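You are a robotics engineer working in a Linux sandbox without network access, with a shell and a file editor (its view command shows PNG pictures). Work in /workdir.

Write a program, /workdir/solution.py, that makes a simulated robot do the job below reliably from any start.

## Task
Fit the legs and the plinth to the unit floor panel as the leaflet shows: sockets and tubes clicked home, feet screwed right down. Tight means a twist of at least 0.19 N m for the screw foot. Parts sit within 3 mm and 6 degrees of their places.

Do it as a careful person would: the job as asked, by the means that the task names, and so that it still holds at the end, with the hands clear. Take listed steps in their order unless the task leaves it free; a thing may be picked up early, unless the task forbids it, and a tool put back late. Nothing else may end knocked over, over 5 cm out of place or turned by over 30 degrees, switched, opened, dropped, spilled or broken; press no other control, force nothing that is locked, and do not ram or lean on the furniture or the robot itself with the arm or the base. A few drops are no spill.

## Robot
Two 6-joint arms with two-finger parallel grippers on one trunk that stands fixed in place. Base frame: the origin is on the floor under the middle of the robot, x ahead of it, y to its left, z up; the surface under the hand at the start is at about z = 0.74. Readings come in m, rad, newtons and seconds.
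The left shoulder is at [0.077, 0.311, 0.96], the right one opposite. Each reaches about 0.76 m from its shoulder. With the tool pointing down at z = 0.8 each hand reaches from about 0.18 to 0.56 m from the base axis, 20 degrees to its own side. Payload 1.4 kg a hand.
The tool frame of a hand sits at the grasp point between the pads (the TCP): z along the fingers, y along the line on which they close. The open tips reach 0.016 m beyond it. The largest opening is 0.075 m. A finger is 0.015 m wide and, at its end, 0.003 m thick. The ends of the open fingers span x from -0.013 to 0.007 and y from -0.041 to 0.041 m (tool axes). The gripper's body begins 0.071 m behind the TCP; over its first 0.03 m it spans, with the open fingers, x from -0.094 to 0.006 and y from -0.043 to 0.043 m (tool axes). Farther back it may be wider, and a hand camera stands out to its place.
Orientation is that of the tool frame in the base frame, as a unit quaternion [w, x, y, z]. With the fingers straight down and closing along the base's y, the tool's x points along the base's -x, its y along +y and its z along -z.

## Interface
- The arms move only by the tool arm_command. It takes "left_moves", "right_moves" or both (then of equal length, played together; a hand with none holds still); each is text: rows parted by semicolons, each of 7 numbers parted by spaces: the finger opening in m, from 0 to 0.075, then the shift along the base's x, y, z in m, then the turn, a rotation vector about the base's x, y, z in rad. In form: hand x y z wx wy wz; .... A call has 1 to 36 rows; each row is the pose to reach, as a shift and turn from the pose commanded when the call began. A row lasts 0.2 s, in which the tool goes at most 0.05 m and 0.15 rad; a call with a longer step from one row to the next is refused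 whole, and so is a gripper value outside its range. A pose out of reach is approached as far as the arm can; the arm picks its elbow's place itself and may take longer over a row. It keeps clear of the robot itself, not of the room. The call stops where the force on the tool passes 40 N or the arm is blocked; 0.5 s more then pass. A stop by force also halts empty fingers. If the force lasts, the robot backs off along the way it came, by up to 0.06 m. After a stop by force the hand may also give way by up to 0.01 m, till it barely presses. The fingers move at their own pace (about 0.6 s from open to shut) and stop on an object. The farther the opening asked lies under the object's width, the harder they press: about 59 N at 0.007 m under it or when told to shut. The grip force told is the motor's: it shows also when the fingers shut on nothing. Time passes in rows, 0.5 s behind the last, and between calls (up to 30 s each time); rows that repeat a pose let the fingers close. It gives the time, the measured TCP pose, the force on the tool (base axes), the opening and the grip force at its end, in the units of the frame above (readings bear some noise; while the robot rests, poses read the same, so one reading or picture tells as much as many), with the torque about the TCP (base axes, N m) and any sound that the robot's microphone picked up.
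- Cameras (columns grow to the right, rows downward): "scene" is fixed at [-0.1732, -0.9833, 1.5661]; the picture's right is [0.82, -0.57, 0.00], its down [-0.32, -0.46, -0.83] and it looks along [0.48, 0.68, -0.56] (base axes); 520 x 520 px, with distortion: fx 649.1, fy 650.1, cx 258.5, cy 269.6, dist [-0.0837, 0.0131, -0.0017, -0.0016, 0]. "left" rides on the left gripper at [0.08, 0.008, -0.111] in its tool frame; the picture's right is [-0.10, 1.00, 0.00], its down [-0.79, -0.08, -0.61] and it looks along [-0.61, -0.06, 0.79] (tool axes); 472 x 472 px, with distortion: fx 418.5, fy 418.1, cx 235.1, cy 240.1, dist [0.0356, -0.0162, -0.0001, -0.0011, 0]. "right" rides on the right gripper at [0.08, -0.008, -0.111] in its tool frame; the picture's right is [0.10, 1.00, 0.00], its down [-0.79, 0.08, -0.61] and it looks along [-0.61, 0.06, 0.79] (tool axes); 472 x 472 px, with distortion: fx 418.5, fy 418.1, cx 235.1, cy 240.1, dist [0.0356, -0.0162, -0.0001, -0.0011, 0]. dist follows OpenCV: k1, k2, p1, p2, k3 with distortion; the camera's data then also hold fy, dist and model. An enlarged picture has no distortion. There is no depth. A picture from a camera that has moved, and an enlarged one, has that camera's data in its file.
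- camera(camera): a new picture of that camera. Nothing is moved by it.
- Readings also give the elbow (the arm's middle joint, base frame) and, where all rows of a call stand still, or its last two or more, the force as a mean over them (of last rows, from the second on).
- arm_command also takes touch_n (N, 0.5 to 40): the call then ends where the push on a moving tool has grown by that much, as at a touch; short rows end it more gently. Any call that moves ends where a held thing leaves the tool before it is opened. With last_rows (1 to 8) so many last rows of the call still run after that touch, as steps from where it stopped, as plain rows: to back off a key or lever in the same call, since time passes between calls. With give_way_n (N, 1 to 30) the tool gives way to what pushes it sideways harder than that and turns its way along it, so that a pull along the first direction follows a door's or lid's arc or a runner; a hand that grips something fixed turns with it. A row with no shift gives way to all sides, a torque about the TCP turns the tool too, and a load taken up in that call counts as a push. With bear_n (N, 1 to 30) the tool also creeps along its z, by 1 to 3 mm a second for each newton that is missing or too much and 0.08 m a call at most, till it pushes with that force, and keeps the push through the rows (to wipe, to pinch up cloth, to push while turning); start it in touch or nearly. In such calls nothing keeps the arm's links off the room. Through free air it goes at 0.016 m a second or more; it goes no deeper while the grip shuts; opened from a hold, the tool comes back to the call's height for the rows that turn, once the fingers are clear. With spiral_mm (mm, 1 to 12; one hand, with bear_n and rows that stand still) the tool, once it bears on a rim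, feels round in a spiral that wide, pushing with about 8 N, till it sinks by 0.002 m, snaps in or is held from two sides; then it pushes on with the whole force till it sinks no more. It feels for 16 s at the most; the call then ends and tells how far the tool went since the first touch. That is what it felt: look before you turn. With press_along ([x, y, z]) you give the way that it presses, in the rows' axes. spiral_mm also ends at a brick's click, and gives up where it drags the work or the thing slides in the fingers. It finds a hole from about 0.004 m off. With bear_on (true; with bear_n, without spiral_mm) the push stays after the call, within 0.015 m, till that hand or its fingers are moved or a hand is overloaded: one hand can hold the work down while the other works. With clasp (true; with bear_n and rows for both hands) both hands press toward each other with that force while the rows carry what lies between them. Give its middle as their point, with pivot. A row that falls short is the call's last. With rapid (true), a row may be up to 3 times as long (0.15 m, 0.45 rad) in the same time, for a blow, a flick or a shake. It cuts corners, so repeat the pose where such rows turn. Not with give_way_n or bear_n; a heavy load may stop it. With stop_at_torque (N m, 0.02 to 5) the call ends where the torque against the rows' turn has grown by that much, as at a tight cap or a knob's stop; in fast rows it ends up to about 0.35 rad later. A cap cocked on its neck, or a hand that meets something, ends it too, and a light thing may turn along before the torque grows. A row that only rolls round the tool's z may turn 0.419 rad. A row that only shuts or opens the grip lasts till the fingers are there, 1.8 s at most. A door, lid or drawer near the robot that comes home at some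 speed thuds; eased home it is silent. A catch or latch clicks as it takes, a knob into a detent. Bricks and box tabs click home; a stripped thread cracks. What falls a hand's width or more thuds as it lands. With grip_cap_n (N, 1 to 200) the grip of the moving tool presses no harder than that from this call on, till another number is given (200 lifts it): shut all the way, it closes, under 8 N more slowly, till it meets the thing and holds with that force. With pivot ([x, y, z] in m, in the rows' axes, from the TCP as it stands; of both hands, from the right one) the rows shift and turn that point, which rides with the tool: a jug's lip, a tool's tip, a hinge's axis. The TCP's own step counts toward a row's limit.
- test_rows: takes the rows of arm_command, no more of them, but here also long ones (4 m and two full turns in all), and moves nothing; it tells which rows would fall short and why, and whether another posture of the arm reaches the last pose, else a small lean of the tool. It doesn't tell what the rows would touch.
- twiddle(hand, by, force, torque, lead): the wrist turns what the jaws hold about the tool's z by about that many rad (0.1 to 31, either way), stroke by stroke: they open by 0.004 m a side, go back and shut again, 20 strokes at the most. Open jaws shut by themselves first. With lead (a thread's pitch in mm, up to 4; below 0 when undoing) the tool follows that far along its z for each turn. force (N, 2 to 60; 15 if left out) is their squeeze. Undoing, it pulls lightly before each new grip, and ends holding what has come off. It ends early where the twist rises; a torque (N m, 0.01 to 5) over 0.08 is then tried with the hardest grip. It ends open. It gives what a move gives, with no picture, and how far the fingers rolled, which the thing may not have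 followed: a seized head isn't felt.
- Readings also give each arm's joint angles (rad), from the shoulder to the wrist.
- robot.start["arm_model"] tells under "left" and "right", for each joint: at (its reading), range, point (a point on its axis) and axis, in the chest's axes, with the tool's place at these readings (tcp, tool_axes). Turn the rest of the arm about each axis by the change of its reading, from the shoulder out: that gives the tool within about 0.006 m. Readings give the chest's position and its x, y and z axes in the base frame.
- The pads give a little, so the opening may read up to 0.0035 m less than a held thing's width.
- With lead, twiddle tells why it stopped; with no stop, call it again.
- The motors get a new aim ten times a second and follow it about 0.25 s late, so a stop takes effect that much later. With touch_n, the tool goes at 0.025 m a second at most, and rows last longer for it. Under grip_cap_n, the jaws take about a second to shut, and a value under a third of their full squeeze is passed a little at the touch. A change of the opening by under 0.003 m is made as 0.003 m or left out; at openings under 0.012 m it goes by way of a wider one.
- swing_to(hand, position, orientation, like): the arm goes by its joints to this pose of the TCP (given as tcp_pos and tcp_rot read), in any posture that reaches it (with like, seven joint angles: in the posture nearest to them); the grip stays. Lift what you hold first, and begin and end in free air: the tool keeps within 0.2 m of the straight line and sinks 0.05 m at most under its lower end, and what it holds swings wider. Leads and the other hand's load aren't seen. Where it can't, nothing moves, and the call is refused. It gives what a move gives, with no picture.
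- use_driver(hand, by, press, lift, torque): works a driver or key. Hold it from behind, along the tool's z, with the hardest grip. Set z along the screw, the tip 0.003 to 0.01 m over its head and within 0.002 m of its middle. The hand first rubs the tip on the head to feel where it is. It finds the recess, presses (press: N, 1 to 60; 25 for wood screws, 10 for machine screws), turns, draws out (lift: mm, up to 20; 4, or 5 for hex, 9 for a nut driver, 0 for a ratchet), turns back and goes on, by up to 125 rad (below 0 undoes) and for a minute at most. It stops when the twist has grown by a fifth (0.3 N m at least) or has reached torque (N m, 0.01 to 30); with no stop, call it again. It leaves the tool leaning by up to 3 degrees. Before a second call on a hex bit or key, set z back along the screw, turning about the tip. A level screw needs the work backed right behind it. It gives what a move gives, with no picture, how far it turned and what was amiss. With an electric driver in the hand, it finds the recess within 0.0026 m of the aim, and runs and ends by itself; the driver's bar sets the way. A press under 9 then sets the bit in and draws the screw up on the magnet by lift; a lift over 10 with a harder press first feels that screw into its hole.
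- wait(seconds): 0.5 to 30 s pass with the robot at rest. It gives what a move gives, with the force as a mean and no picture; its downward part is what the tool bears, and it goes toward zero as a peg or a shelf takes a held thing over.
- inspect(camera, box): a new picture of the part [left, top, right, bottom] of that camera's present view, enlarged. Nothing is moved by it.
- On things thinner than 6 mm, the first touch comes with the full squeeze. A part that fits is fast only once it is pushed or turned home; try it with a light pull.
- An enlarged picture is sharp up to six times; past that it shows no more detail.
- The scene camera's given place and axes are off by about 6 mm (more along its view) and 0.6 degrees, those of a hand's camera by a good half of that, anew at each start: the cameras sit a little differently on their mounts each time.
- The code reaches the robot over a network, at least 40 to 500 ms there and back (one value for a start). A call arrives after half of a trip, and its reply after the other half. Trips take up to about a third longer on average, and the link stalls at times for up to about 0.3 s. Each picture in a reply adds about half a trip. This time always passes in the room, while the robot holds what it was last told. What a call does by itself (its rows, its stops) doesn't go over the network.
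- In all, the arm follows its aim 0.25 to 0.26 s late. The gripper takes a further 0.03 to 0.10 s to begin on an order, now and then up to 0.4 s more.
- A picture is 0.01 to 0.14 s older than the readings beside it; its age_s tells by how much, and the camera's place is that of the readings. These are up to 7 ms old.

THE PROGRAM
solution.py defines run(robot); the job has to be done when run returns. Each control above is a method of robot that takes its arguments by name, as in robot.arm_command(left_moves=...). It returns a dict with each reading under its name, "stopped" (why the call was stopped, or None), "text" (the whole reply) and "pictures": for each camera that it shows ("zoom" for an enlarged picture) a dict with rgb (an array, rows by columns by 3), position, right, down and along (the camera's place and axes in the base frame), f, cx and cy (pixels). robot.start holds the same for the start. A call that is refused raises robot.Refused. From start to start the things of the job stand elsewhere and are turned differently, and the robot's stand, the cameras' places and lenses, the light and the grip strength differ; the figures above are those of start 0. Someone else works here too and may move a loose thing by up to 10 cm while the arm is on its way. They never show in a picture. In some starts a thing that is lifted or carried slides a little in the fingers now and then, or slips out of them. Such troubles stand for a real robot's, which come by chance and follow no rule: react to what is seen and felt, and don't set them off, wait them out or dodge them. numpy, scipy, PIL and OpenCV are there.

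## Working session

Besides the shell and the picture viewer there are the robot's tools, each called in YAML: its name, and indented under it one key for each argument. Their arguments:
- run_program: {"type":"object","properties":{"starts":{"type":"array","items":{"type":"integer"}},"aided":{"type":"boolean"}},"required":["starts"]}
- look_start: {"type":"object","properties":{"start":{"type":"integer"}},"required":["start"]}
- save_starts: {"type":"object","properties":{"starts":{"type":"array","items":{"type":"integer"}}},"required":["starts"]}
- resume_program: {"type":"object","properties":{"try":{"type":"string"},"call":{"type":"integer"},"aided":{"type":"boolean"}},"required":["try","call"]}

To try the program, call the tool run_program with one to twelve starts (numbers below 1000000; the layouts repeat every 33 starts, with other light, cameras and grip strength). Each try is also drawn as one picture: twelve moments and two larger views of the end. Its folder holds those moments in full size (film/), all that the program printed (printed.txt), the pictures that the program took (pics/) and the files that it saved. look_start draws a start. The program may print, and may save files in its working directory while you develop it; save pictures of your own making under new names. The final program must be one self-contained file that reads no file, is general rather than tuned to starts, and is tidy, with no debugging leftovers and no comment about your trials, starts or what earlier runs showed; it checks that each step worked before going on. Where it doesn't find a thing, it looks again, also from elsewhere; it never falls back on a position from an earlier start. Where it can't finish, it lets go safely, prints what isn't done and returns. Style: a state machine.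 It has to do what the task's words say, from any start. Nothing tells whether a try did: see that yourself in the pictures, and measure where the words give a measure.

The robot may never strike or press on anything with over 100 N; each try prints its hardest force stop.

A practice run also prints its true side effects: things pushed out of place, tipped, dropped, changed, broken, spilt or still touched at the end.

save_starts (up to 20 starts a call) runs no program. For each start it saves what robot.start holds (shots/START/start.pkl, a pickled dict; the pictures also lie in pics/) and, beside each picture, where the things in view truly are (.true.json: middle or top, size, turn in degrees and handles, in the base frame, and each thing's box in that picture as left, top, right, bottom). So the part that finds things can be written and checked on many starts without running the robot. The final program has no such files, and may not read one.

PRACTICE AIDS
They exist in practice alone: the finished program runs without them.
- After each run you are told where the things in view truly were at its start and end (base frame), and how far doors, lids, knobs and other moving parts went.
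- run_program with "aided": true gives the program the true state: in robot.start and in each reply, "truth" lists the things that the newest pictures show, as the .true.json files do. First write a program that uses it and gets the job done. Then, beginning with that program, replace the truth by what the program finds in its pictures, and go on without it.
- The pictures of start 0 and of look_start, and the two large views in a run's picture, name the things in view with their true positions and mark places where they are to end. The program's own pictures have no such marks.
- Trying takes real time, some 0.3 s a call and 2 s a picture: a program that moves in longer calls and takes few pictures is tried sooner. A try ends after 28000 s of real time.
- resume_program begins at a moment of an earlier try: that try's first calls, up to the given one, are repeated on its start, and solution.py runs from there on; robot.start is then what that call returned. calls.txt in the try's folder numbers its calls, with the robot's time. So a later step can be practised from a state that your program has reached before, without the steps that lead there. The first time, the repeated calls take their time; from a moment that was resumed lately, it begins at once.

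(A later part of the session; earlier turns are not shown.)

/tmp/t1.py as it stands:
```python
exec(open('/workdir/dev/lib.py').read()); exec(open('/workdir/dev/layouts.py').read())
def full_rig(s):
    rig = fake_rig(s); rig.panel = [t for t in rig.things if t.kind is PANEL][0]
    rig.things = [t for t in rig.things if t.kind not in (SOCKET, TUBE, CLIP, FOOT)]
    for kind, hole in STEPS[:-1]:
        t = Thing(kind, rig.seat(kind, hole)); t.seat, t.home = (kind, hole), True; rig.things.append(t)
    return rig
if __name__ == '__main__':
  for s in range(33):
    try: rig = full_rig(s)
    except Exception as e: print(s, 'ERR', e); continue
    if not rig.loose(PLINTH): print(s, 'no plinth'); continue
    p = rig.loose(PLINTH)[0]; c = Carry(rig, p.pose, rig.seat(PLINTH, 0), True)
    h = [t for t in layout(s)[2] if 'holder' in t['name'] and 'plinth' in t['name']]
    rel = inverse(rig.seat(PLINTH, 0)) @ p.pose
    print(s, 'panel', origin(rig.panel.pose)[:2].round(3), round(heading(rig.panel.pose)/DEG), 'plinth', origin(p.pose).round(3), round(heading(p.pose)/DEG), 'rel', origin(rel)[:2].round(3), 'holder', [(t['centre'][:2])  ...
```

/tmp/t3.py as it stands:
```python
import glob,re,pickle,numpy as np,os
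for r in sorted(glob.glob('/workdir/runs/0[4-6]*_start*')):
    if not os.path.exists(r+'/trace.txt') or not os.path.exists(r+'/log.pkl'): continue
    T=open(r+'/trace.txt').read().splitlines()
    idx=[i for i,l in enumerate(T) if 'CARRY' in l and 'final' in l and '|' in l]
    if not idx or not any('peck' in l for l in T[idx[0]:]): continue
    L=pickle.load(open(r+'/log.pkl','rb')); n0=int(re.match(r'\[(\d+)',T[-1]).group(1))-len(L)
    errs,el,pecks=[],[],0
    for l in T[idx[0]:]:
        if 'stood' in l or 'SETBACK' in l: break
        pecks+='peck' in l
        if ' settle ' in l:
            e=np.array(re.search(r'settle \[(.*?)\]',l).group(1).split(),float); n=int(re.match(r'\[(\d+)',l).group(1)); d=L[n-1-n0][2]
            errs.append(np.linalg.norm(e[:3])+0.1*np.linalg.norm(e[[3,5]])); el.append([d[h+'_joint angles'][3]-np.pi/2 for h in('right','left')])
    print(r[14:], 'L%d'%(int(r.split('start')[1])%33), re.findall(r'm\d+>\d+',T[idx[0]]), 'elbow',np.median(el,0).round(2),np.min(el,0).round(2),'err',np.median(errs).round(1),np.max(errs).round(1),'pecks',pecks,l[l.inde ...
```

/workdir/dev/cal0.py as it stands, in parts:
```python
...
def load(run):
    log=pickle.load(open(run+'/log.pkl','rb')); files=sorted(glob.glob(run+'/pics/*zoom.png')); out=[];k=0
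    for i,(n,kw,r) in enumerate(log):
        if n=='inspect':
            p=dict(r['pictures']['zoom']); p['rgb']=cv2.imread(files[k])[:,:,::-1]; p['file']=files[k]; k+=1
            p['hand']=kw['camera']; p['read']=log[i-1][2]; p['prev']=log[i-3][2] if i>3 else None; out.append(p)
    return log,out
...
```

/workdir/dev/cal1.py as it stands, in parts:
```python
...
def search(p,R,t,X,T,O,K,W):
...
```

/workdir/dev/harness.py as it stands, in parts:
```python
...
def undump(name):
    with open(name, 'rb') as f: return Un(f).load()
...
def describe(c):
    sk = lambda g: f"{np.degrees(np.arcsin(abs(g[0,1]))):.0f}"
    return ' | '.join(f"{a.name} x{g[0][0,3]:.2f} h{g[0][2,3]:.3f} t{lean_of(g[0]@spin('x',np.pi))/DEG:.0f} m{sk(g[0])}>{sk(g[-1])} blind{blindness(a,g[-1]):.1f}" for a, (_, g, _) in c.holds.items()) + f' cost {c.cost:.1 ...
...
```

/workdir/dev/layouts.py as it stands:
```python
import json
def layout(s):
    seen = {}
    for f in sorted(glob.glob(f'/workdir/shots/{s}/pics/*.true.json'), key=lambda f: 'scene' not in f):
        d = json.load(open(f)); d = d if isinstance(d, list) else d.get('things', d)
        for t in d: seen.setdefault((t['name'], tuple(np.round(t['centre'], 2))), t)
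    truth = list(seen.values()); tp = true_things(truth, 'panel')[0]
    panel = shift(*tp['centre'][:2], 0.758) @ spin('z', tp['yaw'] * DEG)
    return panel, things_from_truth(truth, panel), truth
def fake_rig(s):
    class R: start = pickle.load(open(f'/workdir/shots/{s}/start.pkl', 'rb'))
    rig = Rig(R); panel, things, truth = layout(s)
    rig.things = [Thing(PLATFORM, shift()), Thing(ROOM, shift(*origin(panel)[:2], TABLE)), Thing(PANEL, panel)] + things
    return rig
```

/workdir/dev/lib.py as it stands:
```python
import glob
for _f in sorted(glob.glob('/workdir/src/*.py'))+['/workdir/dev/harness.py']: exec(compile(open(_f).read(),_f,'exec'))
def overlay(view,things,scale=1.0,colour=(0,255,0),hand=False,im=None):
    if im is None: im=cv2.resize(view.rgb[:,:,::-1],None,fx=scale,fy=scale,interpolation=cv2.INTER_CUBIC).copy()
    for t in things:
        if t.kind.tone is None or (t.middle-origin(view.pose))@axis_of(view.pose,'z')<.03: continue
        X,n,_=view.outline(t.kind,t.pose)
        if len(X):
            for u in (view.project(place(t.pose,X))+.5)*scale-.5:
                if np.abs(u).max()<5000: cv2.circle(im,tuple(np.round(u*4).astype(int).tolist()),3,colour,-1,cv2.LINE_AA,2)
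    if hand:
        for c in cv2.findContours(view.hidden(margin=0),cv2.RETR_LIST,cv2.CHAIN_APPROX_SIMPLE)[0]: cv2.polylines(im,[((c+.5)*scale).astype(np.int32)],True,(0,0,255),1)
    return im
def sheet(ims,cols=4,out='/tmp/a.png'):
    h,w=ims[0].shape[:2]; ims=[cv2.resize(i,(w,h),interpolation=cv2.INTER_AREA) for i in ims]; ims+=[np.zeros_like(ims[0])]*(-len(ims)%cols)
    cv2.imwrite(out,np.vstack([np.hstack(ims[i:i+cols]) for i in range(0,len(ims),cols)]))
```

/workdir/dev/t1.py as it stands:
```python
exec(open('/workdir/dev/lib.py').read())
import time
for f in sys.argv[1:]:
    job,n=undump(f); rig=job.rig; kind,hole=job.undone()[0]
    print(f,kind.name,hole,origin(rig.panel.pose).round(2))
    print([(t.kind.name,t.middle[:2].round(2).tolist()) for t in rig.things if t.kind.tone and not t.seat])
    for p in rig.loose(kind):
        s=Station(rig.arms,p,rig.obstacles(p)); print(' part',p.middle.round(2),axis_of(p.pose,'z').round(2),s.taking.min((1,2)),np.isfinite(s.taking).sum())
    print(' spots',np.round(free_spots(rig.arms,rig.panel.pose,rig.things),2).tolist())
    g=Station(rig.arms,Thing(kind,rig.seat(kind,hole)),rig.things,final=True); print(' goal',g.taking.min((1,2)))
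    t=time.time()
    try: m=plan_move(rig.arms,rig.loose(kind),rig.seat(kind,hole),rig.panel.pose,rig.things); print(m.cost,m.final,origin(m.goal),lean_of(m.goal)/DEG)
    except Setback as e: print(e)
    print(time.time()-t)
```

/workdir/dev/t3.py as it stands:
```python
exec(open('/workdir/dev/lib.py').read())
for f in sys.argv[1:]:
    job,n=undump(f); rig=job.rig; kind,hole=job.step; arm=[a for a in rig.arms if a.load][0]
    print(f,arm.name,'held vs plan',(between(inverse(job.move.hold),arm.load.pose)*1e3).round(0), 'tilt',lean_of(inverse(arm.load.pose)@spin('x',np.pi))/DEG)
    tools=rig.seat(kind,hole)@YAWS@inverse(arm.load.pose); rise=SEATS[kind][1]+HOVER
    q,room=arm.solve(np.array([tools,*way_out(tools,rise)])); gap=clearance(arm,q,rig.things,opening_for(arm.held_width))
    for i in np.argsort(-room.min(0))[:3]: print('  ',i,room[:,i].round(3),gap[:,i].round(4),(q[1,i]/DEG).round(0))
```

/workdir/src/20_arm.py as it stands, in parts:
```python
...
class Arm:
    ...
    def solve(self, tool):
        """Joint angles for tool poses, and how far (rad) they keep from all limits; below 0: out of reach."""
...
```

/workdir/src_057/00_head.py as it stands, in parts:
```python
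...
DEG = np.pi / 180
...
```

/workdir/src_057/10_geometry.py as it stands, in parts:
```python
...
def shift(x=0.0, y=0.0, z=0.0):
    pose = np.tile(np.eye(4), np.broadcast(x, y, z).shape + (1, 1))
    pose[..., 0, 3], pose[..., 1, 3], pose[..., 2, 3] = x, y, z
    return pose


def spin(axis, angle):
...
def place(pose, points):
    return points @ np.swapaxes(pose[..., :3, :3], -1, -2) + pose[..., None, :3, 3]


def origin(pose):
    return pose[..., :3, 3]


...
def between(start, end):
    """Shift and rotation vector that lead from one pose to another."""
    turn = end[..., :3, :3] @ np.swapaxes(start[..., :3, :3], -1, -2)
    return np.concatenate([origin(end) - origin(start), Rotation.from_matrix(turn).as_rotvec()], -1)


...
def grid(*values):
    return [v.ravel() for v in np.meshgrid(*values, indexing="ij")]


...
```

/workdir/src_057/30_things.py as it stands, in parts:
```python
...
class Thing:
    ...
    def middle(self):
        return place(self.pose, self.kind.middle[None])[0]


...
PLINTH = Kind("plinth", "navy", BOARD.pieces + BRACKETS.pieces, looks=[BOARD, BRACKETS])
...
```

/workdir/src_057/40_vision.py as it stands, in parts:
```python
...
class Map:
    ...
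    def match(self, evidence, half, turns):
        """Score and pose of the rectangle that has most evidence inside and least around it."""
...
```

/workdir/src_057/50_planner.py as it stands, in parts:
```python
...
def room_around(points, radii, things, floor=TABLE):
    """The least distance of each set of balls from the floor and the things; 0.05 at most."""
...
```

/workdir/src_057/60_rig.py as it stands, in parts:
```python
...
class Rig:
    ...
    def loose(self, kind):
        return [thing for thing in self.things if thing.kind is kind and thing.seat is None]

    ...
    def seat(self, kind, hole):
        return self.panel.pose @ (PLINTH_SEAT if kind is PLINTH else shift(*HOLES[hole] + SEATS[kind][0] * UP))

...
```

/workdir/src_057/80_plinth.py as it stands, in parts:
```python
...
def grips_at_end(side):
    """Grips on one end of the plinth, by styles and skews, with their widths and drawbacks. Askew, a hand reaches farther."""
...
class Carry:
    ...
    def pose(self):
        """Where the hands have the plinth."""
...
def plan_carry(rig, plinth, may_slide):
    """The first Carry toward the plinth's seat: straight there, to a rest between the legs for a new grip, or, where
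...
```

```bash
cd /workdir; sed -i "s/    print(r\[14:\]/    if errs: print(r[14:]/" /tmp/t3.py; python3 /tmp/t3.py 2>&1 | tail -60 | cut -c1-150
```

```text
044_start59 L26 ['m5>5', 'm45>25'] elbow [0.03 0.08] [-0.02 -0.03] err 2.9 3.9 pecks 1  cpu 110.8218
045_start36 L3 ['m10>10', 'm10>10'] elbow [-0.15 -0.54] [-0.28 -0.58] err 3.4 5.2 pecks 1  SETBACK nudge_plinth the plinth is not 
046_start69 L3 ['m45>25', 'm5>5'] elbow [ 0.39 -0.31] [ 0.31 -0.38] err 2.4 5.5 pecks 1  cpu 161.0393
046_start70 L4 ['m20>20', 'm20>20'] elbow [-0.19 -0.61] [-0.3  -0.65] err 3.3 4.3 pecks 1  SETBACK check_plinth the plinth is not 
046_start74 L8 ['m25>25', 'm20>20'] elbow [-0.2  -0.35] [-0.28 -0.42] err 3.0 9.0 pecks 1  cpu 121.4499
046_start89 L23 ['m25>25', 'm10>10'] elbow [-0.3  -0.14] [-0.34 -0.21] err 5.0 8.3 pecks 1  cpu 142.5531
046_start91 L25 ['m45>25', 'm5>5'] elbow [ 0.1  -0.38] [ 0.02 -0.51] err 2.7 5.7 pecks 2  cpu 118.7659
046_start92 L26 ['m5>5', 'm45>25'] elbow [-0.13  0.14] [-0.17  0.05] err 2.2 9.3 pecks 1  cpu 115.9825
046_start95 L29 ['m20>20', 'm30>30'] elbow [-0.03  0.01] [-0.04 -0.07] err 2.6 4.8 pecks 1  cpu 137.3058
046_start98 L32 ['m15>15', 'm30>30'] elbow [-0.31  0.28] [-0.41  0.23] err 3.3 4.5 pecks 1  cpu 184.8907
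047_start91 L25 ['m10>10', 'm10>10'] elbow [-0.55 -0.31] [-0.66 -0.39] err 2.1 5.5 pecks 1    stood [[-2.2, 1.3, -14.7], [-3.7, 0.3
049_start33 L0 ['m30>30', 'm20>20'] elbow [ 0.09 -0.29] [ 0.06 -0.35] err 5.7 7.2 pecks 1    stood [[0.4, -1.0, -13.4], [3.1, 1.2,
049_start34 L1 ['m35>35', 'm20>20'] elbow [ 0.47 -0.8 ] [ 0.39 -0.95] err 4.2 8.3 pecks 1    stood [[1.7, 0.3, -12.7], [1.4, 1.7, 
049_start35 L2 ['m20>20', 'm25>25'] elbow [ 0.09 -0.06] [-0.02 -0.12] err 3.3 11.7 pecks 12    stood [[-1.4, -4.2, -13.1], [0.2, -0.
049_start39 L6 ['m10>10', 'm25>25'] elbow [0.26 0.06] [0.23 0.02] err 3.1 8.9 pecks 1    stood [[-0.6, 0.4, -14.4], [-2.0, -3.
049_start40 L7 ['m10>10', 'm15>15'] elbow [-0.11  0.07] [-0.32  0.01] err 2.2 4.1 pecks 2    stood [[-0.3, -1.1, -11.7], [-3.0, 0.
049_start43 L10 ['m10>10', 'm40>30'] elbow [-0.08  0.48] [-0.13  0.43] err 4.1 7.5 pecks 1    stood [[-0.7, -0.2, -16.4], [-1.2, 0.
049_start46 L13 ['m30>30', 'm10>10'] elbow [ 0.45 -0.39] [ 0.4  -0.47] err 3.5 8.8 pecks 1    stood [[-0.9, 0.1, -15.1], [1.5, 0.1,
049_start47 L14 ['m10>10', 'm30>30'] elbow [-0.2  -0.03] [-0.34 -0.07] err 3.9 6.1 pecks 1    stood [[0.8, 0.5, -13.9], [0.5, 2.3, 
051_start38 L5 ['m20>20', 'm5>5'] elbow [ 0.23 -0.6 ] [ 0.08 -0.66] err 3.3 6.7 pecks 3    stood [[-0.4, 0.3, -13.8], [-0.4, -0.
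051_start44 L11 ['m30>30', 'm10>10'] elbow [0.45 0.09] [ 0.36 -0.04] err 2.3 4.7 pecks 1    stood [[-3.5, 0.2, -15.8], [-3.4, -1.
051_start49 L16 ['m10>10', 'm35>30'] elbow [-0.22  0.34] [-0.27  0.22] err 3.2 6.7 pecks 3    stood [[0.9, 0.6, -13.6], [0.9, 0.2, 
051_start50 L17 ['m20>20', 'm10>10'] elbow [-0.17 -0.18] [-0.28 -0.24] err 4.5 11.8 pecks 2    stood [[1.2, -0.1, -13.5], [1.2, -0.1
051_start51 L18 ['m25>25', 'm5>5'] elbow [ 0.08 -0.1 ] [-0.   -0.24] err 2.5 13.0 pecks 2    stood [[-0.5, -2.9, -10.5], [-0.5, -1
051_start53 L20 ['m5>5', 'm20>20'] elbow [ 0.1  -0.05] [ 0.06 -0.12] err 4.3 5.1 pecks 1    stood [[-4.9, 2.0, -9.5], [-4.9, -2.5
051_start54 L21 ['m30>30', 'm10>10'] elbow [0.39 0.12] [ 0.36 -0.06] err 2.7 6.5 pecks 2    stood [[0.1, -1.7, -14.4], [0.1, -0.5
051_start55 L22 ['m25>25', 'm10>10'] elbow [ 0.48 -0.17] [ 0.43 -0.32] err 2.7 7.4 pecks 9    stood [[1.6, -1.8, -13.0], [1.5, 2.5,
051_start57 L24 ['m10>10', 'm25>25'] elbow [0.31 0.56] [0.28 0.44] err 2.3 3.4 pecks 2    stood [[-0.4, -2.6, -16.5], [-0.3, -1
051_start61 L28 ['m10>10', 'm25>25'] elbow [0.06 0.06] [-0.05  0.02] err 2.8 10.3 pecks 2    stood [[0.7, 3.4, -13.3], [0.7, 1.5, 
051_start63 L30 ['m20>20', 'm5>5'] elbow [-0.05 -0.32] [-0.06 -0.44] err 2.6 8.2 pecks 2    stood [[0.4, -0.8, -15.5], [0.4, 0.4,
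052_start103 L4 ['m20>20', 'm20>20'] elbow [-0.16 -0.45] [-0.23 -0.67] err 3.0 9.9 pecks 2    stood [[-1.1, 0.2, -10.7], [-1.1, 0.5
052_start107 L8 ['m20>20', 'm20>20'] elbow [-0.25 -0.31] [-0.48 -0.43] err 2.8 5.8 pecks 3    stood [[-1.0, -3.1, -16.7], [-0.9, -0
052_start110 L11 ['m25>25', 'm15>15'] elbow [0.17 0.26] [0.12 0.07] err 3.2 6.5 pecks 2    stood [[-0.8, 1.0, -15.1], [-0.7, -0.
052_start120 L21 ['m30>30', 'm10>10'] elbow [ 0.59 -0.2 ] [ 0.49 -0.22] err 2.6 8.6 pecks 2    stood [[-0.6, 0.3, -13.9], [-0.6, -0.
052_start123 L24 ['m15>15', 'm25>25'] elbow [0.56 0.41] [0.48 0.39] err 3.0 4.1 pecks 2    stood [[0.0, -0.9, -14.0], [0.0, -1.0
052_start128 L29 ['m20>20', 'm30>30'] elbow [ 0.22 -0.29] [ 0.17 -0.39] err 3.2 6.5 pecks 3    stood [[2.1, 0.6, -15.5], [2.1, -1.0,
058_start200 L2 ['m20>20', 'm25>25'] elbow [ 0.28 -0.17] [ 0.19 -0.2 ] err 2.8 6.5 pecks 1    stood [[-0.2, -1.8, -13.6], [-0.2, -0
060_start212 L14 ['m5>5', 'm30>30'] elbow [-0.07 -0.28] [-0.11 -0.44] err 2.5 5.8 pecks 3    stood [[1.1, 1.6, -12.1], [1.1, -1.7,
060_start213 L15 ['m35>35', 'm30>30'] elbow [0.18 0.02] [ 0.13 -0.02] err 4.2 6.6 pecks 1    stood [[1.2, -0.9, -14.2], [1.2, -0.3
060_start214 L16 ['m5>5', 'm35>25'] elbow [-0.42  0.27] [-0.5   0.16] err 3.0 6.8 pecks 1    stood [[0.6, 0.6, -14.0], [0.6, 0.7, 
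060_start215 L17 ['m20>20', 'm10>10'] elbow [-0.25 -0.06] [-0.29 -0.1 ] err 3.3 6.1 pecks 1    stood [[-0.0, -0.4, -13.8], [0.0, -1.
060_start216 L18 ['m25>25', 'm5>5'] elbow [ 0.49 -0.42] [ 0.41 -0.49] err 2.9 7.9 pecks 2    stood [[-0.7, 0.1, -12.8], [-0.7, 0.8
060_start217 L19 ['m40>30', 'm25>25'] elbow [ 0.09 -1.24] [-0.02 -1.3 ] err 20.0 31.8 pecks 1  SETBACK hang_plinth a part slipped out 
060_start218 L20 ['m10>10', 'm20>20'] elbow [ 0.24 -0.14] [ 0.17 -0.26] err 2.2 4.8 pecks 1    stood [[1.1, 0.0, -14.2], [1.1, 0.6, 
060_start219 L21 ['m30>30', 'm10>10'] elbow [ 0.57 -0.02] [ 0.56 -0.15] err 4.2 13.2 pecks 1    stood [[0.9, 0.6, -14.9], [0.9, -2.7,
060_start220 L22 ['m30>30', 'm10>10'] elbow [ 0.54 -0.21] [ 0.51 -0.36] err 3.1 5.0 pecks 1    stood [[-0.6, 0.4, -16.0], [-0.6, 0.6
060_start221 L23 ['m25>25', 'm15>15'] elbow [-0.13 -0.2 ] [-0.22 -0.24] err 3.0 7.8 pecks 2    stood [[0.9, 1.6, -13.1], [0.9, -0.5,
060_start222 L24 ['m10>10', 'm20>20'] elbow [0.6  0.33] [0.53 0.28] err 2.6 4.1 pecks 2    stood [[0.3, 1.1, -13.4], [0.3, 0.5, 
```

```bash
cd /workdir; cat > /tmp/t4.py <<'E'
import glob,re,pickle,numpy as np,os
for r in sorted(glob.glob('/workdir/runs/0[4-6]*_start*')):
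    if not os.path.exists(r+'/trace.txt') or not os.path.exists(r+'/log.pkl'): continue
    T=open(r+'/trace.txt').read().splitlines()
    idx=[i for i,l in enumerate(T) if 'CARRY' in l and '|' in l and max(map(int,re.findall(r' m(\d+)>',l)),default=0)>=35]
    if not idx: continue
    L=pickle.load(open(r+'/log.pkl','rb')); n0=int(re.match(r'\[(\d+)',T[-1]).group(1))-len(L)
    for i in idx:
        el=None; res='ok'; ws=[]
        for l in T[i+1:]:
            if 'CARRY' in l or 'peck' in l or 'RESULT' in l: break
            if 'SETBACK' in l: res=l[l.index('SETBACK')+8:][:50]; break
            if ' shut ' in l and el is None:
                d=L[int(re.match(r'\[(\d+)',l).group(1))-1-n0][2]; el=np.array([d[h+'_joint angles'][3]-np.pi/2 for h in('right','left')]).round(2)
            if 'carried' in l: ws.append(re.search(r'\[([\d., ]*)\] ',l[12:]).group(1))
        if 'final' in T[i]: print(r[14:], 'L%d'%(int(r.split('start')[1])%33), *re.findall(r'h[\d.]+ t\d+ m\d+>\d+',T[i]), el, res)
E
python3 /tmp/t4.py 2>&1 | cut -c1-150
```

```text
044_start59 L26 h0.090 t56 m5>5 h0.077 t64 m45>25 [-0.38 -0.85] ok
046_start69 L3 h0.098 t76 m45>25 h0.090 t56 m5>5 [-0.99 -0.2 ] ok
046_start81 L15 h0.098 t76 m55>25 h0.110 t80 m45>30 [-1.   -1.11] take_plinth a part slipped out of the left hand
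046_start81 L15 h0.085 t72 m35>25 h0.067 t64 m15>15 [-1.08 -1.  ] ok
046_start91 L25 h0.077 t64 m45>25 h0.069 t60 m5>5 [-0.91 -0.47] ok
046_start92 L26 h0.090 t56 m5>5 h0.076 t68 m45>25 [-0.4  -0.73] ok
049_start34 L1 h0.100 t72 m35>35 h0.076 t68 m20>20 [-0.89 -0.43] ok
049_start43 L10 h0.108 t48 m10>10 h0.100 t72 m40>30 [-0.5  -0.98] ok
051_start49 L16 h0.076 t40 m10>10 h0.085 t72 m35>30 [-0.45 -0.91] ok
052_start114 L15 h0.100 t72 m55>30 h0.110 t80 m45>30 [-1.17 -1.07] take_plinth a part slipped out of the right hand 
052_start114 L15 h0.085 t72 m50>20 h0.076 t68 m10>10 None take_plinth the plinth is not where it was 
052_start114 L15 h0.098 t76 m40>30 h0.076 t68 m10>10 [-1.01 -0.36] ok
052_start130 L31 h0.086 t68 m55>25 h0.086 t68 m40>25 [-1.02 -0.9 ] take_plinth a part slipped out of the right hand 
Traceback (most recent call last):
  File "/tmp/t4.py", line 15, in <module>
    if 'carried' in l: ws.append(re.search(r'\[([\d., ]*)\] ',l[12:]).group(1))
                                 ^^^^^^^^^^^^^^^^^^^^^^^^^^^^^^^^^^^^^^^^^^
AttributeError: 'NoneType' object has no attribute 'group'
```

```bash
cd /workdir; sed -i "/if 'carried' in l/d" /tmp/t4.py; python3 /tmp/t4.py 2>&1 | tail -n +14| cut -c1-150
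```

```text
053_start114 L15 h0.098 t76 m55>30 h0.100 t72 m55>25 [-1.01 -1.09] take_plinth a part slipped out of the right hand 
053_start130 L31 h0.100 t72 m50>30 h0.098 t76 m30>30 [-1.09 -0.91] take_plinth a part slipped out of the left hand 
053_start147 L15 h0.100 t72 m55>30 h0.113 t72 m55>20 [-1.15 -1.24] take_plinth a part slipped out of the left hand 
053_start15 L15 h0.098 t76 m55>25 h0.100 t72 m55>30 [-1.   -1.05] ok
053_start163 L31 h0.100 t72 m50>25 h0.111 t76 m30>30 [-1.08 -0.92] take_plinth a part slipped out of the left hand 
053_start180 L15 h0.098 t76 m55>25 h0.100 t72 m60>30 [-1.04 -1.05] take_plinth a part slipped out of the right hand 
053_start196 L31 h0.086 t68 m55>25 h0.098 t76 m30>30 [-1.04 -0.98] take_plinth a part slipped out of the left hand 
053_start31 L31 h0.086 t68 m55>25 h0.100 t72 m35>35 [-1.07 -0.91] ok
053_start48 L15 h0.098 t76 m55>30 h0.100 t72 m55>20 [-0.99 -1.12] take_plinth a part slipped out of the right hand 
053_start64 L31 h0.100 t72 m50>30 h0.098 t76 m30>30 [-1.14 -0.98] take_plinth a part slipped out of the left hand 
053_start81 L15 h0.098 t76 m55>25 h0.100 t72 m55>25 [-1.02 -1.04] take_plinth a part slipped out of the left hand 
053_start97 L31 h0.100 t72 m50>30 h0.111 t76 m30>30 [-1.13 -0.94] take_plinth a part slipped out of the left hand 
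054_start130 L31 h0.100 t72 m45>30 h0.086 t68 m25>25 [-0.96 -0.28] ok
054_start147 L15 h0.100 t72 m35>35 h0.101 t68 m25>25 [-0.94 -0.79] ok
054_start163 L31 h0.100 t72 m55>25 h0.086 t68 m25>25 [-1.06 -0.01] ok
054_start48 L15 h0.100 t72 m40>30 h0.101 t68 m25>25 [-0.86 -0.82] ok
054_start97 L31 h0.100 t72 m45>30 h0.077 t64 m25>25 [-1.   -0.34] ok
055_start114 L15 h0.085 t72 m40>20 h0.086 t68 m25>25 [-1.15 -1.09] take_plinth a part slipped out of the left hand 
055_start130 L31 h0.110 t80 m45>30 h0.100 t72 m35>35 [-1.15 -0.9 ] take_plinth a part slipped out of the right hand 
055_start163 L31 h0.110 t80 m45>30 h0.111 t76 m30>30 [-1.29 -0.94] take_plinth a part slipped out of the right hand 
055_start31 L31 h0.110 t80 m45>25 h0.098 t76 m30>30 [-1.22 -1.  ] ok
055_start48 L15 h0.100 t72 m35>35 h0.085 t72 m30>30 [-0.93 -1.15] ok
055_start64 L31 h0.110 t80 m45>30 h0.100 t72 m35>35 [-1.25 -0.87] take_plinth a part slipped out of the left hand 
055_start81 L15 h0.098 t76 m45>25 h0.101 t68 m20>20 [-1.15 -0.91] ok
055_start97 L31 h0.110 t80 m45>30 h0.100 t72 m35>35 [-1.27 -0.88] ok
056_start130 L31 h0.086 t68 m50>25 h0.086 t68 m25>25 [-0.92 -0.6 ] ok
056_start147 L15 h0.098 t76 m35>30 h0.101 t68 m30>30 [-0.96 -0.94] ok
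056_start163 L31 h0.100 t72 m55>25 h0.086 t68 m30>30 [-0.95 -0.89] ok
056_start31 L31 h0.100 t72 m40>30 h0.086 t68 m25>25 [-0.94 -0.82] ok
056_start36 L3 h0.100 t72 m35>35 h0.074 t44 m5>5 [-0.63 -0.18] ok
056_start64 L31 h0.100 t72 m45>30 h0.086 t68 m25>25 [-0.89 -0.61] ok
056_start69 L3 h0.069 t60 m35>25 h0.074 t44 m5>5 [-0.81 -0.22] ok
056_start97 L31 h0.100 t72 m55>30 h0.086 t68 m25>25 [-0.95 -0.55] ok
060_start213 L15 h0.098 t76 m35>35 h0.098 t76 m30>30 [-0.88 -0.99] ok
060_start214 L16 h0.074 t44 m5>5 h0.076 t68 m35>25 [-0.47 -0.98] ok
060_start217 L19 h0.100 t72 m40>30 h0.086 t68 m25>25 [-0.86 -0.84] ok
060_start229 L31 h0.086 t68 m50>25 h0.100 t72 m30>30 [-0.94 -0.54] take_plinth a part slipped out of the left hand 
```

```bash
cd /workdir; for r in 056_start114 056_start147 060_start213 056_start163 056_start97; do echo == $r; n=$(grep -n "CARRY" runs/$r/trace.txt | head -1 | cut -d: -f1); tail -n +$n runs/$r/trace.txt | grep -v "  leg \|slid?\|clip\|find_panel" | head -11 | cut -c1-170; done; grep -n "HOLDER\b" src/*.py | head; grep -n "def find_boards" -A22 src/45_finding.py
```

```text
== 056_start114
[119 222s] CARRY right x0.13 h0.100 t72 m55>55 blind0.5 | left x-0.13 h0.113 t72 m55>55 blind0.7 cost 15.6 z0.74 rest
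[122 254s]   board right [ 2.  3. -1.  7. 12. -3.] 68 0.8000
[124 260s]   board left [ 6. -1. -2. 14. 11. -5.] 55 0.9200
[131 272s]   shut [(0.0492, 0.0483, array([  0.,  -3.,  -3.,  -8.,   8., -21.])), (0.0492, 0.0483, array([ -2.,  11., -10.,  11.,  20.,  12.]))]
[132 273s]   clasped [(0.0495, array([ -2.,   3.,  -9.,  -5.,  21., -10.])), (0.0497, array([ -1.,  -2.,  32., -14., -44., -10.]))]
[133 281s]   slid [(0.0398, 0.0394, 49, 56), (0.0398, 0.0389, 61, 56)] [   8.   -9.  -10. -110.   47. -103.]
[134 281s]   board left [  -5.    9.  -26.   70.  -24. -125.] 63 0.5700
[135 281s]   board right [  3.  11.  -2.   1.  18. -17.] 68 0.4000
[140 291s]   ! arm_command None | left hand out of reach, approached as far as the arm can: row 1 (row 1: joint 3 at its end (1 is at the shoulder); short by 0.008 m and 
[141 293s]   ! arm_command stopped in row 3 (left hand): the arm was blocked; the commanded pose is now the measured one | left hand out of reach, approached as far as th
[142 299s]   ! arm_command stopped in row 23 (left hand): the arm was blocked; the commanded pose is now the measured one | stops so far: 2 stopped in row 23 (left hand):
== 056_start147
[119 218s] CARRY right x0.14 h0.111 t76 m50>50 blind0.7 | left x-0.14 h0.113 t72 m50>50 blind0.7 cost 14.5 z0.74 rest
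[122 251s]   board right [ 0.  1. -4.  9.  9.  0.] 43 0.7500
[124 257s]   board left [ 3.  2. -3. 15.  9.  6.] 46 0.8400
[132 271s]   shut [(0.0438, 0.0426, array([  5.,  -1.,  19.,  -2., -38.,  -3.])), (0.0435, 0.0426, array([ 0.,  0.,  5., -3., -3., -7.]))]
[133 273s]   clasped [(0.0432, array([ -0.,   3.,  14.,  11., -26.,  26.])), (0.0435, array([ -4., -12.,   7.,  -7., -10., -48.]))]
[134 278s]   slid [(0.0423, 0.0344, 48, 50), (0.0423, 0.034, 48, 50)] [-5.  4. -3. 16.  9. -6.]
[135 278s]   board left [ -0.  -5.   7. -15.  29.   1.] 92 0.7500
[136 278s]   board right [  3.  -1.   7. -15.   9.  -5.] 73 0.6300
[149 309s]   relocate plinth [ -2.   4.  -1.  11. -18.   2.] 197 0.8900
[149 309s] CARRY right x0.14 h0.098 t76 m35>30 blind0.5 | left x-0.14 h0.101 t68 m30>30 blind0.5 cost 8.3 z0.81 final
[152 319s]   board right [  2.  -1.  -1. -13.  28.  -9.] 109 0.7200
== 060_start213
[892 1754s] CARRY right x0.13 h0.111 t76 m55>55 blind0.7 | left x-0.14 h0.111 t76 m50>50 blind0.7 cost 15.5 z0.74 rest
[895 1781s]   board right [ 4.  8. -1.  4.  8. -3.] 48 0.9200
[897 1786s]   board left [ 3. -1. -3.  9. 11. -1.] 49 0.8900
[906 1801s]   shut [(0.0483, 0.0483, array([-1., -4.,  0., -1.,  7., -8.])), (0.0441, 0.0426, array([ -4.,   1., -14.,   3.,  21.,   0.]))]
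[907 1803s]   clasped [(0.0484, array([-3., -1., -1.,  2., 13.,  1.])), (0.0434, array([ -4.,  -1., -14.,  -8.,  20.,  -7.]))]
[908 1808s]   slid [(0.0461, 0.0387, 53, 55), (0.043, 0.0343, 51, 50)] [ -3.   3.  -4.   6.   3. -21.]
[909 1808s]   board left [-1. -1.  1.  5. 27. -0.] 121 0.7200
[910 1808s]   board right [ 2.  3.  5. -6. 12.  5.] 100 0.7400
[935 1862s]   relocate plinth [  4.  -2.   1.  -1. -14.  -9.] 184 0.9300
[935 1862s] CARRY right x0.14 h0.098 t76 m35>35 blind0.7 | left x-0.14 h0.098 t76 m30>30 blind0.7 cost 8.6 z0.81 final
[938 1872s]   board right [-2.  6. -2. -0. 20.  0.] 90 0.7000
== 056_start163
[118 218s] CARRY right x0.14 h0.100 t72 m50>50 blind0.7 | left x-0.14 h0.086 t68 m35>35 blind0.2 cost 10.1 z0.75 rest
[121 242s]   board right [ 2. -2. -2. -8. 18.  2.] 74 0.8000
[123 247s]   board left [-6. -0.  0.  2. 13.  1.] 145 0.6800
[129 259s]   shut [(0.0444, 0.0426, array([ 2., -4.,  2., -2., -5., -9.])), (0.03, 0.0312, array([-2., -2.,  0., -5.,  5., -8.]))]
[130 260s]   clasped [(0.0419, array([  1.,  -5.,  -1.,  -3.,  -8., -12.])), (0.03, array([ -2.,  -2.,  -0.,  -1.,   4., -14.]))]
[131 263s]   ! arm_command stopped in row 6 (right hand): the held thing left the tool; the commanded pose is now the measured one | stopped in row 6 (right hand): the he
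[131 263s]   slid [(0.0353, 0.0348, 49, 51), (0.03, 0.0, 34, 35)] [ 26.  18.  -0.   0.  -1. -46.]
[132 263s]   board left [-6. -0.  1.  2.  7. 23.] 160 0.6400
[133 263s]   board right [ 3.  1.  3. -5. 14. 21.] 117 0.7200
[146 297s]   relocate plinth [  5.  -3.  -1.   5. -14.  17.] 171 0.8600
[146 297s] CARRY right x0.13 h0.100 t72 m55>25 blind0.5 | left x-0.14 h0.086 t68 m30>30 blind0.2 cost 10.8 z0.81 final
== 056_start97
[118 214s] CARRY right x0.14 h0.100 t72 m50>50 blind0.7 | left x-0.14 h0.100 t72 m35>35 blind0.5 cost 10.3 z0.75 rest
[121 237s]   board right [  1.  -2.  -2. -11.  20.   6.] 78 0.7200
[123 242s]   board left [-5.  0. -0. -0. 14.  6.] 130 0.8200
[129 254s]   shut [(0.044, 0.0426, array([  3.,  -3.,  -2.,  -2.,   1., -19.])), (0.0288, 0.0312, array([ -2.,  -3.,   0.,   5.,   3., -17.]))]
[130 256s]   clasped [(0.0442, array([  3.,  -2.,   2.,  -3.,  -2., -18.])), (0.0288, array([ -2.,  -3.,   1.,   4.,   1., -19.]))]
[131 260s]   slid [(0.0372, 0.0351, 51, 51), (0.0286, 0.0, 33, 34)] [  1.  -3.  -2. -29.  -3.   6.]
[132 260s]   board left [-1.  1. -2. 20.  4. 55.] 150 0.6300
[133 260s]   board right [ 3.  2.  3. 17.  5. 42.] 114 0.6900
[145 288s]   relocate plinth [  3.  -7.  -0.   2. -14.  29.] 142 0.8700
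[145 288s] CARRY right x0.13 h0.100 t72 m55>30 blind0.3 | left x-0.15 h0.086 t68 m25>25 blind0.2 cost 9.6 z0.81 final
[148 297s]   board right [ -1.   6.  -1. -10.  20.  10.] 70 0.7600
src/30_things.py:65:HOLDER = Kind("holder", "wood", [Piece((-80, 80), (-80, 80), (-22, 0))])
src/45_finding.py:20:                boards.append(Thing(HOLDER, Fit(views, HOLDER, pose, [0.005, 0.005, 0, 0, 0, 0.03], (10, 6, 4, 3)).pose))
8:def find_boards(views, area, panel):
9-    """The wooden holders beside the panel, as boxes."""
10-    table = Map(0.004, TABLE + 0.02, *area)
11-    beside = PANEL.pieces[0].distance(place(inverse(panel), table.points)) > 0.008
12-    wood = cv2.morphologyEx((beside & (table.wood(views) > 0.2)).astype(np.uint8), cv2.MORPH_OPEN, np.ones((3, 3)))
13-    boards = []
14-    for contour in cv2.findContours(wood, cv2.RETR_EXTERNAL, cv2.CHAIN_APPROX_SIMPLE)[0]:
15-        (column, row), (wide, long), angle = cv2.minAreaRect(contour)
16-        x, y = 500 * table.cell * (np.array([long, wide]) + 1)
17-        pose = shift(table.xs[0] + row * table.cell, table.ys[0] + column * table.cell, TABLE + 0.022) @ spin("z", -angle * DEG)
18-        if x * y > 400 and max(x, y) < 120 and pose[0, 3] < panel[0, 3] + 0.28:
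19-            if min(x, y) > 55:
20-                boards.append(Thing(HOLDER, Fit(views, HOLDER, pose, [0.005, 0.005, 0, 0, 0, 0.03], (10, 6, 4, 3)).pose))
21-            else:
22-                boards.append(Thing(Kind("stand", "wood", [Piece((-x, x), (-y, y), (-22, 11))]), pose))
23-    return boards
24-
25-
26-def past_edge(board, point):
27-    """How far outside the board's top the point lies, seen from above."""
28-    return np.max(np.abs(place(inverse(board.pose), point[None])[0, :2]) - board.kind.pieces[0].half[:2])
29-
30-
```

```bash
cd /workdir; for d in src_04* src_05*; do echo $d; grep -h "clasp =\|clasp \*\|^PINCH" $d/80_plinth.py; done; for r in 053_start15 054_start48 055_start15 056_start31; do ls runs/$r | grep -i "solution\|\.py" ; done; ls runs/056_start31 | head -30
```

```text
src_043
PINCH, ASKEW = 12, 38 * DEG
        clasp = PINCH * max(np.sin(max(map(skew_of, self.grips.values()))) - 0.35, 0) * (len(self.grips) > 1)
            lengthwise = (shove - clasp * np.sign(grip[0, 3])) * axis_of(path[-1], "x")
src_046
PINCH, ASKEW = 12, 38 * DEG
        clasp = PINCH * max(np.sin(max(map(skew_of, self.grips.values()))) - 0.35, 0) * (len(self.grips) > 1)
            lengthwise = (shove - clasp * np.sign(grip[0, 3])) * axis_of(path[-1], "x")
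src_049
PINCH, ASKEW = 12, 38 * DEG
        clasp = PINCH * max(np.sin(max(map(skew_of, self.grips.values()))) - 0.35, 0) * (len(self.grips) > 1)
            lengthwise = (shove - clasp * np.sign(grip[0, 3])) * axis_of(path[-1], "x")
src_051
PINCH, ASKEW = 12, 38 * DEG
        clasp = PINCH * max(np.sin(max(map(skew_of, self.grips.values()))) - 0.35, 0) * (len(self.grips) > 1)
            lengthwise = (shove - clasp * np.sign(grip[0, 3])) * axis_of(path[-1], "x")
src_052
PINCH, ASKEW = 12, 38 * DEG
        clasp = PINCH * max(np.sin(max(map(skew_of, self.grips.values()))) - 0.35, 0) * (len(self.grips) > 1)
            lengthwise = (shove - clasp * np.sign(grip[0, 3])) * axis_of(path[-1], "x")
src_057
PINCH, ASKEW, TOO_ASKEW = 12, 38 * DEG, 47 * DEG
        clasp = np.interp(max(skews.values()), (20 * DEG, 32 * DEG, ASKEW), (0, 2.2, 5)) * (len(self.grips) > 1)
            lengthwise = (shove - clasp * np.sign(grip[0, 3])) * axis_of(path[-1], "x")
solution.py
solution.py
solution.py
solution.py
calls.txt
ck_0118_choose.pkl
ck_0147_choose.pkl
film
film.png
log.pkl
pics
printed.txt
solution.py
trace.txt
v_0118_relocate.pkl
v_0121_boardr.pkl
v_0123_boardl.pkl
v_0133_boardl.pkl
v_0134_boardr.pkl
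v_0144_wide0.pkl
v_0144_wide1.pkl
v_0147_relocate.pkl
v_0150_boardr.pkl
v_0152_boardl.pkl
v_0166_boardl.pkl
v_0167_boardr.pkl
v_0169_boardl.pkl
v_0170_boardr.pkl
```

```bash
cd /workdir; for r in 053_start15 054_start48 055_start15 056_start31; do echo == $r; grep -n "clasp =\|^PARAMS\|PARAMS\[\|^PINCH" runs/$r/solution.py | cut -c1-220; done; for r in runs/053_*; do echo $r $(grep -h PARAM $r/trace.txt | cut -c1-60) $(grep -h "carried\|clasped" $r/trace.txt | grep -o "0\.0[0-9]*" | head -12 | tr '\n' ' ') $(grep -h RESULT $r/trace.txt); done
```

```text
== 053_start15
1949:PINCH, CLASP, ASKEW = 12, 8, 38 * DEG
2220:        clasp = PINCH * max(np.sin(max(map(skew_of, self.grips.values()))) - 0.35, 0)
2221:        clasp = (CLASP if any(arm.opening for arm in self.grips) else clasp) * (len(self.grips) > 1)
2819:    k = (START // 33) % len(PARAMS); CLASP, SNUG, ASKEW = PARAMS[k]; say('PARAMS', PARAMS[k])
2835:PARAMS = [(8, 0.002, 38 * DEG), (11, 0.002, 38 * DEG), (8, 0.0, 34 * DEG)]
== 054_start48
1949:PINCH, ASKEW, TOO_ASKEW = 12, 38 * DEG, 47 * DEG
2221:        clasp = PINCH * max(np.sin(max(map(skew_of, self.grips.values()))) - 0.35, 0) * (len(self.grips) > 1)
2838:    k = (START // 33) % len(PARAMS); SNUG, RISE = PARAMS[k]; say('PARAMS', PARAMS[k])
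2852:PARAMS = [(0.007, 0.003), (0.004, 0.003)]
== 055_start15
1949:PINCH, ASKEW, TOO_ASKEW = 12, 38 * DEG, 47 * DEG
2220:        clasp = PINCH * max(np.sin(max(map(skew_of, self.grips.values()))) - 0.35, 0) * (len(self.grips) > 1)
2844:PARAMS = [(0.007, 0.003), (0.004, 0.003)]
== 056_start31
1949:PINCH, ASKEW, TOO_ASKEW = 12, 38 * DEG, 47 * DEG
2226:        clasp = PINCH * max(np.sin(max(skews.values())) - 0.35, 0) * (len(self.grips) > 1)
2852:PARAMS = [(0.007, 0.003), (0.004, 0.003)]
runs/053_start114 [116 206s] PARAMS (8, 0.002, 0.6632251157578453) 0.0499 0.0504 0.0506 0.0432 0.0439 0.0437 0.046 0.0389 0.0439 0.0437 0.0437 0.0355 [144 274s] RESULT recover
runs/053_start130 [116 229s] PARAMS (8, 0.002, 0.6632251157578453) 0.0437 0.0277 [137 288s] RESULT recover
runs/053_start147 [116 194s] PARAMS (11, 0.002, 0.6632251157578453) 0.0483 0.0495 0.0486 0.0468 0.0444 0.0418 0.0456 0.0444 0.0438 0.0399 0.0447 0.0415 [142 257s] RESULT recover
runs/053_start15 [116 245s] PARAMS (8, 0.002, 0.6632251157578453) 0.0499 0.0498 0.046 0.0455 0.0459 0.0426 0.0429 0.0418 0.0425 0.0412 0.0409 0.0393 [145 322s] RESULT hang_plinth
runs/053_start163 [116 203s] PARAMS (11, 0.002, 0.6632251157578453) 0.0431 0.0286 0.0391 0.039 0.0295 0.0 [138 265s] RESULT recover
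runs/053_start180 [116 213s] PARAMS (8, 0.0, 0.5934119456780721) 0.0496 0.056 0.0476 0.0483 0.0528 0.0522 0.0356 0.0355 0.0438 0.0422 0.0356 0.0355 [148 288s] RESULT recover
runs/053_start196 [116 193s] PARAMS (8, 0.0, 0.5934119456780721) 0.0488 0.0292 [137 248s] RESULT recover
runs/053_start31 [116 249s] PARAMS (8, 0.002, 0.6632251157578453) 0.0479 0.0321 0.0479 0.0463 0.03 0.0 0.0457 0.0455 0.0294 0.0 0.0393 0.0401 [145 326s] RESULT hang_plinth
runs/053_start48 [116 238s] PARAMS (11, 0.002, 0.6632251157578453) 0.0479 0.0484 0.0459 0.0458 0.0459 0.0431 0.0428 0.0422 0.0442 0.0431 0.0409 0.0364 [142 311s] RESULT recover
runs/053_start64 [116 230s] PARAMS (11, 0.002, 0.6632251157578453) 0.0439 0.0293 0.0452 0.0411 0.0277 0.0 [137 287s] RESULT recover
runs/053_start81 [116 200s] PARAMS (8, 0.0, 0.5934119456780721) 0.05 0.0492 0.0474 0.0474 0.0455 0.0462 0.044 0.045 0.0425 0.0432 [140 260s] RESULT recover
runs/053_start97 [116 200s] PARAMS (8, 0.0, 0.5934119456780721) 0.0436 0.0286 0.0438 0.0426 0.0286 0.0 0.0427 0.0418 0.0284 0.0 0.0398 0.0388 [141 260s] RESULT recover
```

```bash
cd /workdir; cat > /tmp/t5.py <<'E'
__name__='x'; exec(open('/tmp/t1.py').read())
STAND = np.column_stack(grid(np.linspace(-0.07, 0.07, 8), (-0.028, 0.044), [0.005]))
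def least(arm, poses):
    g, _, dr = grips_at_end(-arm.side)
    ok = (arm.solve(poses[:, None, None] @ g)[1] > 0.08) & (origin(g)[..., 2] < 0.095)
    sk = np.arcsin(np.abs(g[..., 0, 1]))
    return np.where(ok, sk, 1.2).min((1, 2))
for s in (31, 15, 19, 3, 25, 26):
    rig = full_rig(s); p = rig.loose(PLINTH)[0]
    print(s, 'now', [round(least(a, p.pose[None])[0]/DEG) for a in rig.arms], 'seat', [round(least(a, (rig.seat(PLINTH,0)@shift(0,0.012,0.03))[None])[0]/DEG) for a in rig.arms])
    d, aside, turn = grid((0.02,0.03,0.037,0.044), np.arange(-45, 46, 15) * DEG, np.arange(-16, 17, 2) * DEG)
    goals = p.pose @ shift(d*np.sin(aside), -d*np.cos(aside)) @ spin('z', turn)
    ok = (room_around(place(goals, STAND), 0, [rig.panel]) > 0.0)
    sk = np.array([least(a, goals) for a in rig.arms]); cost = (sk**4).sum(0) + 1e3 * ~ok + 0.1*abs(turn)
    for k in np.argsort(cost)[:5]: print('   ', d[k], round(aside[k]/DEG), round(turn[k]/DEG), (sk[:, k]/DEG).round())
E
time python3 /tmp/t5.py
```

```text
31 now [45, 25] seat [20, 5]
    0.044 15 -6 [20. 20.]
    0.044 0 -6 [20. 20.]
    0.044 -15 -6 [20. 20.]
    0.044 -30 -6 [20. 20.]
    0.037 -30 -6 [20. 20.]
15 now [50, 40] seat [15, 0]
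    0.044 0 -2 [30. 25.]
    0.044 -30 -2 [30. 25.]
    0.044 -15 -2 [30. 25.]
    0.044 15 -2 [30. 25.]
    0.044 -15 -4 [25. 30.]
19 now [35, 15] seat [15, 10]
    0.02 -30 -4 [20. 15.]
    0.02 30 -4 [20. 15.]
    0.02 -15 -4 [20. 15.]
    0.02 15 -4 [20. 15.]
    0.02 -45 -4 [20. 15.]
3 now [40, 0] seat [0, 0]
    0.044 -45 -14 [15.  0.]
    0.044 -45 -10 [20.  0.]
    0.044 0 -16 [15.  0.]
    0.044 -45 -16 [15.  0.]
    0.037 -30 -16 [15.  0.]
25 now [45, 0] seat [0, 0]
    0.037 -30 -16 [15.  0.]
    0.044 -45 -16 [15.  0.]
    0.037 -45 -16 [15.  0.]
    0.044 -30 -16 [15.  0.]
    0.044 -45 -12 [20.  0.]
26 now [0, 45] seat [0, 0]
    0.044 45 16 [ 0. 15.]
    0.044 30 16 [ 0. 15.]
    0.037 45 16 [ 0. 15.]
    0.037 30 16 [ 0. 15.]
    0.044 15 16 [ 0. 15.]
real	0m2.819s
user	0m2.343s
sys	0m0.542s
```

```bash
cd /workdir; cat dev/brk.py | head -20; ls runs/060_start229/ck_11*; cat > /tmp/t6.py <<'E'
exec(open('/workdir/dev/lib.py').read())
import time
for run, cks in (('056_start163', None), ('056_start97', None), ('056_start130', None), ('056_start64', None)):
    cks = sorted(glob.glob(f'/workdir/runs/{run}/ck_*'))
    job = undump(cks[0])[0]; rig = job.rig; p = rig.loose(PLINTH)[0]; t = time.time()
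    c = plan_carry(rig, p, True); after = undump(cks[1])[0].rig.loose(PLINTH)[0]
    print(run, origin(p.pose).round(3), (between(p.pose, c.goal) * 1e3).round(), (between(p.pose, after.pose) * 1e3).round(), describe(c), round(time.time() - t), [(t.kind.name, t.middle.round(2)) for t in rig.things if t.kind.tone == 'wood'])
E
python3 /tmp/t6.py
```

```text
exec(open('/workdir/dev/lib.py').read())
def last_choose(d):
    cks=sorted(glob.glob(f'/workdir/runs/{d}/ck_*choose*'))
    for c in cks:
        job=undump(c)[0]
        if job.undone() and job.undone()[0][0] is PLINTH:
            [a.__dict__.setdefault("failures",[]) for a in job.rig.arms]; return job
if __name__=='__main__':
  for d in sys.argv[1:]:
    rig=last_choose(d).rig; P=rig.loose(PLINTH)[0].pose; things=[t for t in rig.things if t.kind is not PLINTH]
    print(d,origin(P).round(3),round(heading(P)/DEG))
    for by in (0,0.02,0.04,0.06):
        Q=P@shift(y=-by); out=[]
        for arm in rig.arms:
            yaws,tilts=np.meshgrid(np.arange(-40,41,10),np.arange(40,90,5),indexing='ij')
            G=shift(-arm.side*0.105,-0.008,0.042)@pointing((90+yaws)*DEG,tilts*DEG)@shift(0.003,0,-0.014)
            c=effort(arm,Q@G,0.0,things,0.03,0,0.6)
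            out.append({int(y):tilts[0][np.isfinite(r)].tolist()[::max(1,np.isfinite(r).sum()-1)] for y,r in zip(yaws[:,0],c) if np.isfinite(r).any()})
        cc=Carry(rig,Q,rig.seat(PLINTH,0),True)
        print('  ',by,*out,describe(cc) if cc.cost<np.inf else None,sep='\n       ')
runs/060_start229/ck_1122_choose.pkl
runs/060_start229/ck_1163_choose.pkl
runs/060_start229/ck_1193_recover.pkl
056_start163 [ 0.751 -0.059  0.746] [-34. -24.  -1.  -0.  -0.  35.] [-5. -8. -1.  1. -2. 46.] right x0.14 h0.100 t72 m50>50 blind0.7 | left x-0.14 h0.086 t68 m35>35 blind0.2 cost 10.0 z0.75 rest 14 [('panel', array([ 0.56, -0.12,  0.75])), ('stand', array([ 0.74, -0.06,  0.76])), ('holder', array([0.6 , 0.13, 0.75])), ('holder', array([ 0.57, -0.38,  0.75]))]
056_start97 [ 0.752 -0.059  0.746] [-34. -24.  -0.  -0.  -0.  35.] [-29. -32.  -0.  -3.  -4. 136.] right x0.14 h0.100 t72 m50>50 blind0.7 | left x-0.14 h0.100 t72 m35>35 blind0.5 cost 10.2 z0.75 rest 13 [('panel', array([ 0.56, -0.12,  0.75])), ('stand', array([ 0.74, -0.06,  0.76])), ('holder', array([0.6 , 0.13, 0.75])), ('holder', array([ 0.57, -0.38,  0.75]))]
056_start130 [ 0.751 -0.059  0.746] [-34. -24.  -1.  -0.  -0.  35.] [-37. -21.  -1.   3.   0.  85.] right x0.14 h0.100 t72 m50>50 blind0.7 | left x-0.14 h0.086 t68 m35>35 blind0.2 cost 10.2 z0.75 rest 12 [('panel', array([ 0.56, -0.12,  0.75])), ('stand', array([ 0.74, -0.06,  0.76])), ('holder', array([0.6 , 0.13, 0.75])), ('holder', array([ 0.57, -0.38,  0.75]))]
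056_start64 [ 0.75  -0.059  0.747] [-34. -24.  -1.   0.   0.   0.] [-36. -26.  -2.   1.   5.  61.] right x0.14 h0.111 t76 m45>45 blind0.7 | left x-0.14 h0.086 t68 m35>35 blind0.2 cost 9.8 z0.75 rest 12 [('panel', array([ 0.56, -0.12,  0.75])), ('stand', array([ 0.74, -0.07,  0.76])), ('holder', array([0.6 , 0.13, 0.75])), ('holder', array([ 0.57, -0.38,  0.75]))]
```

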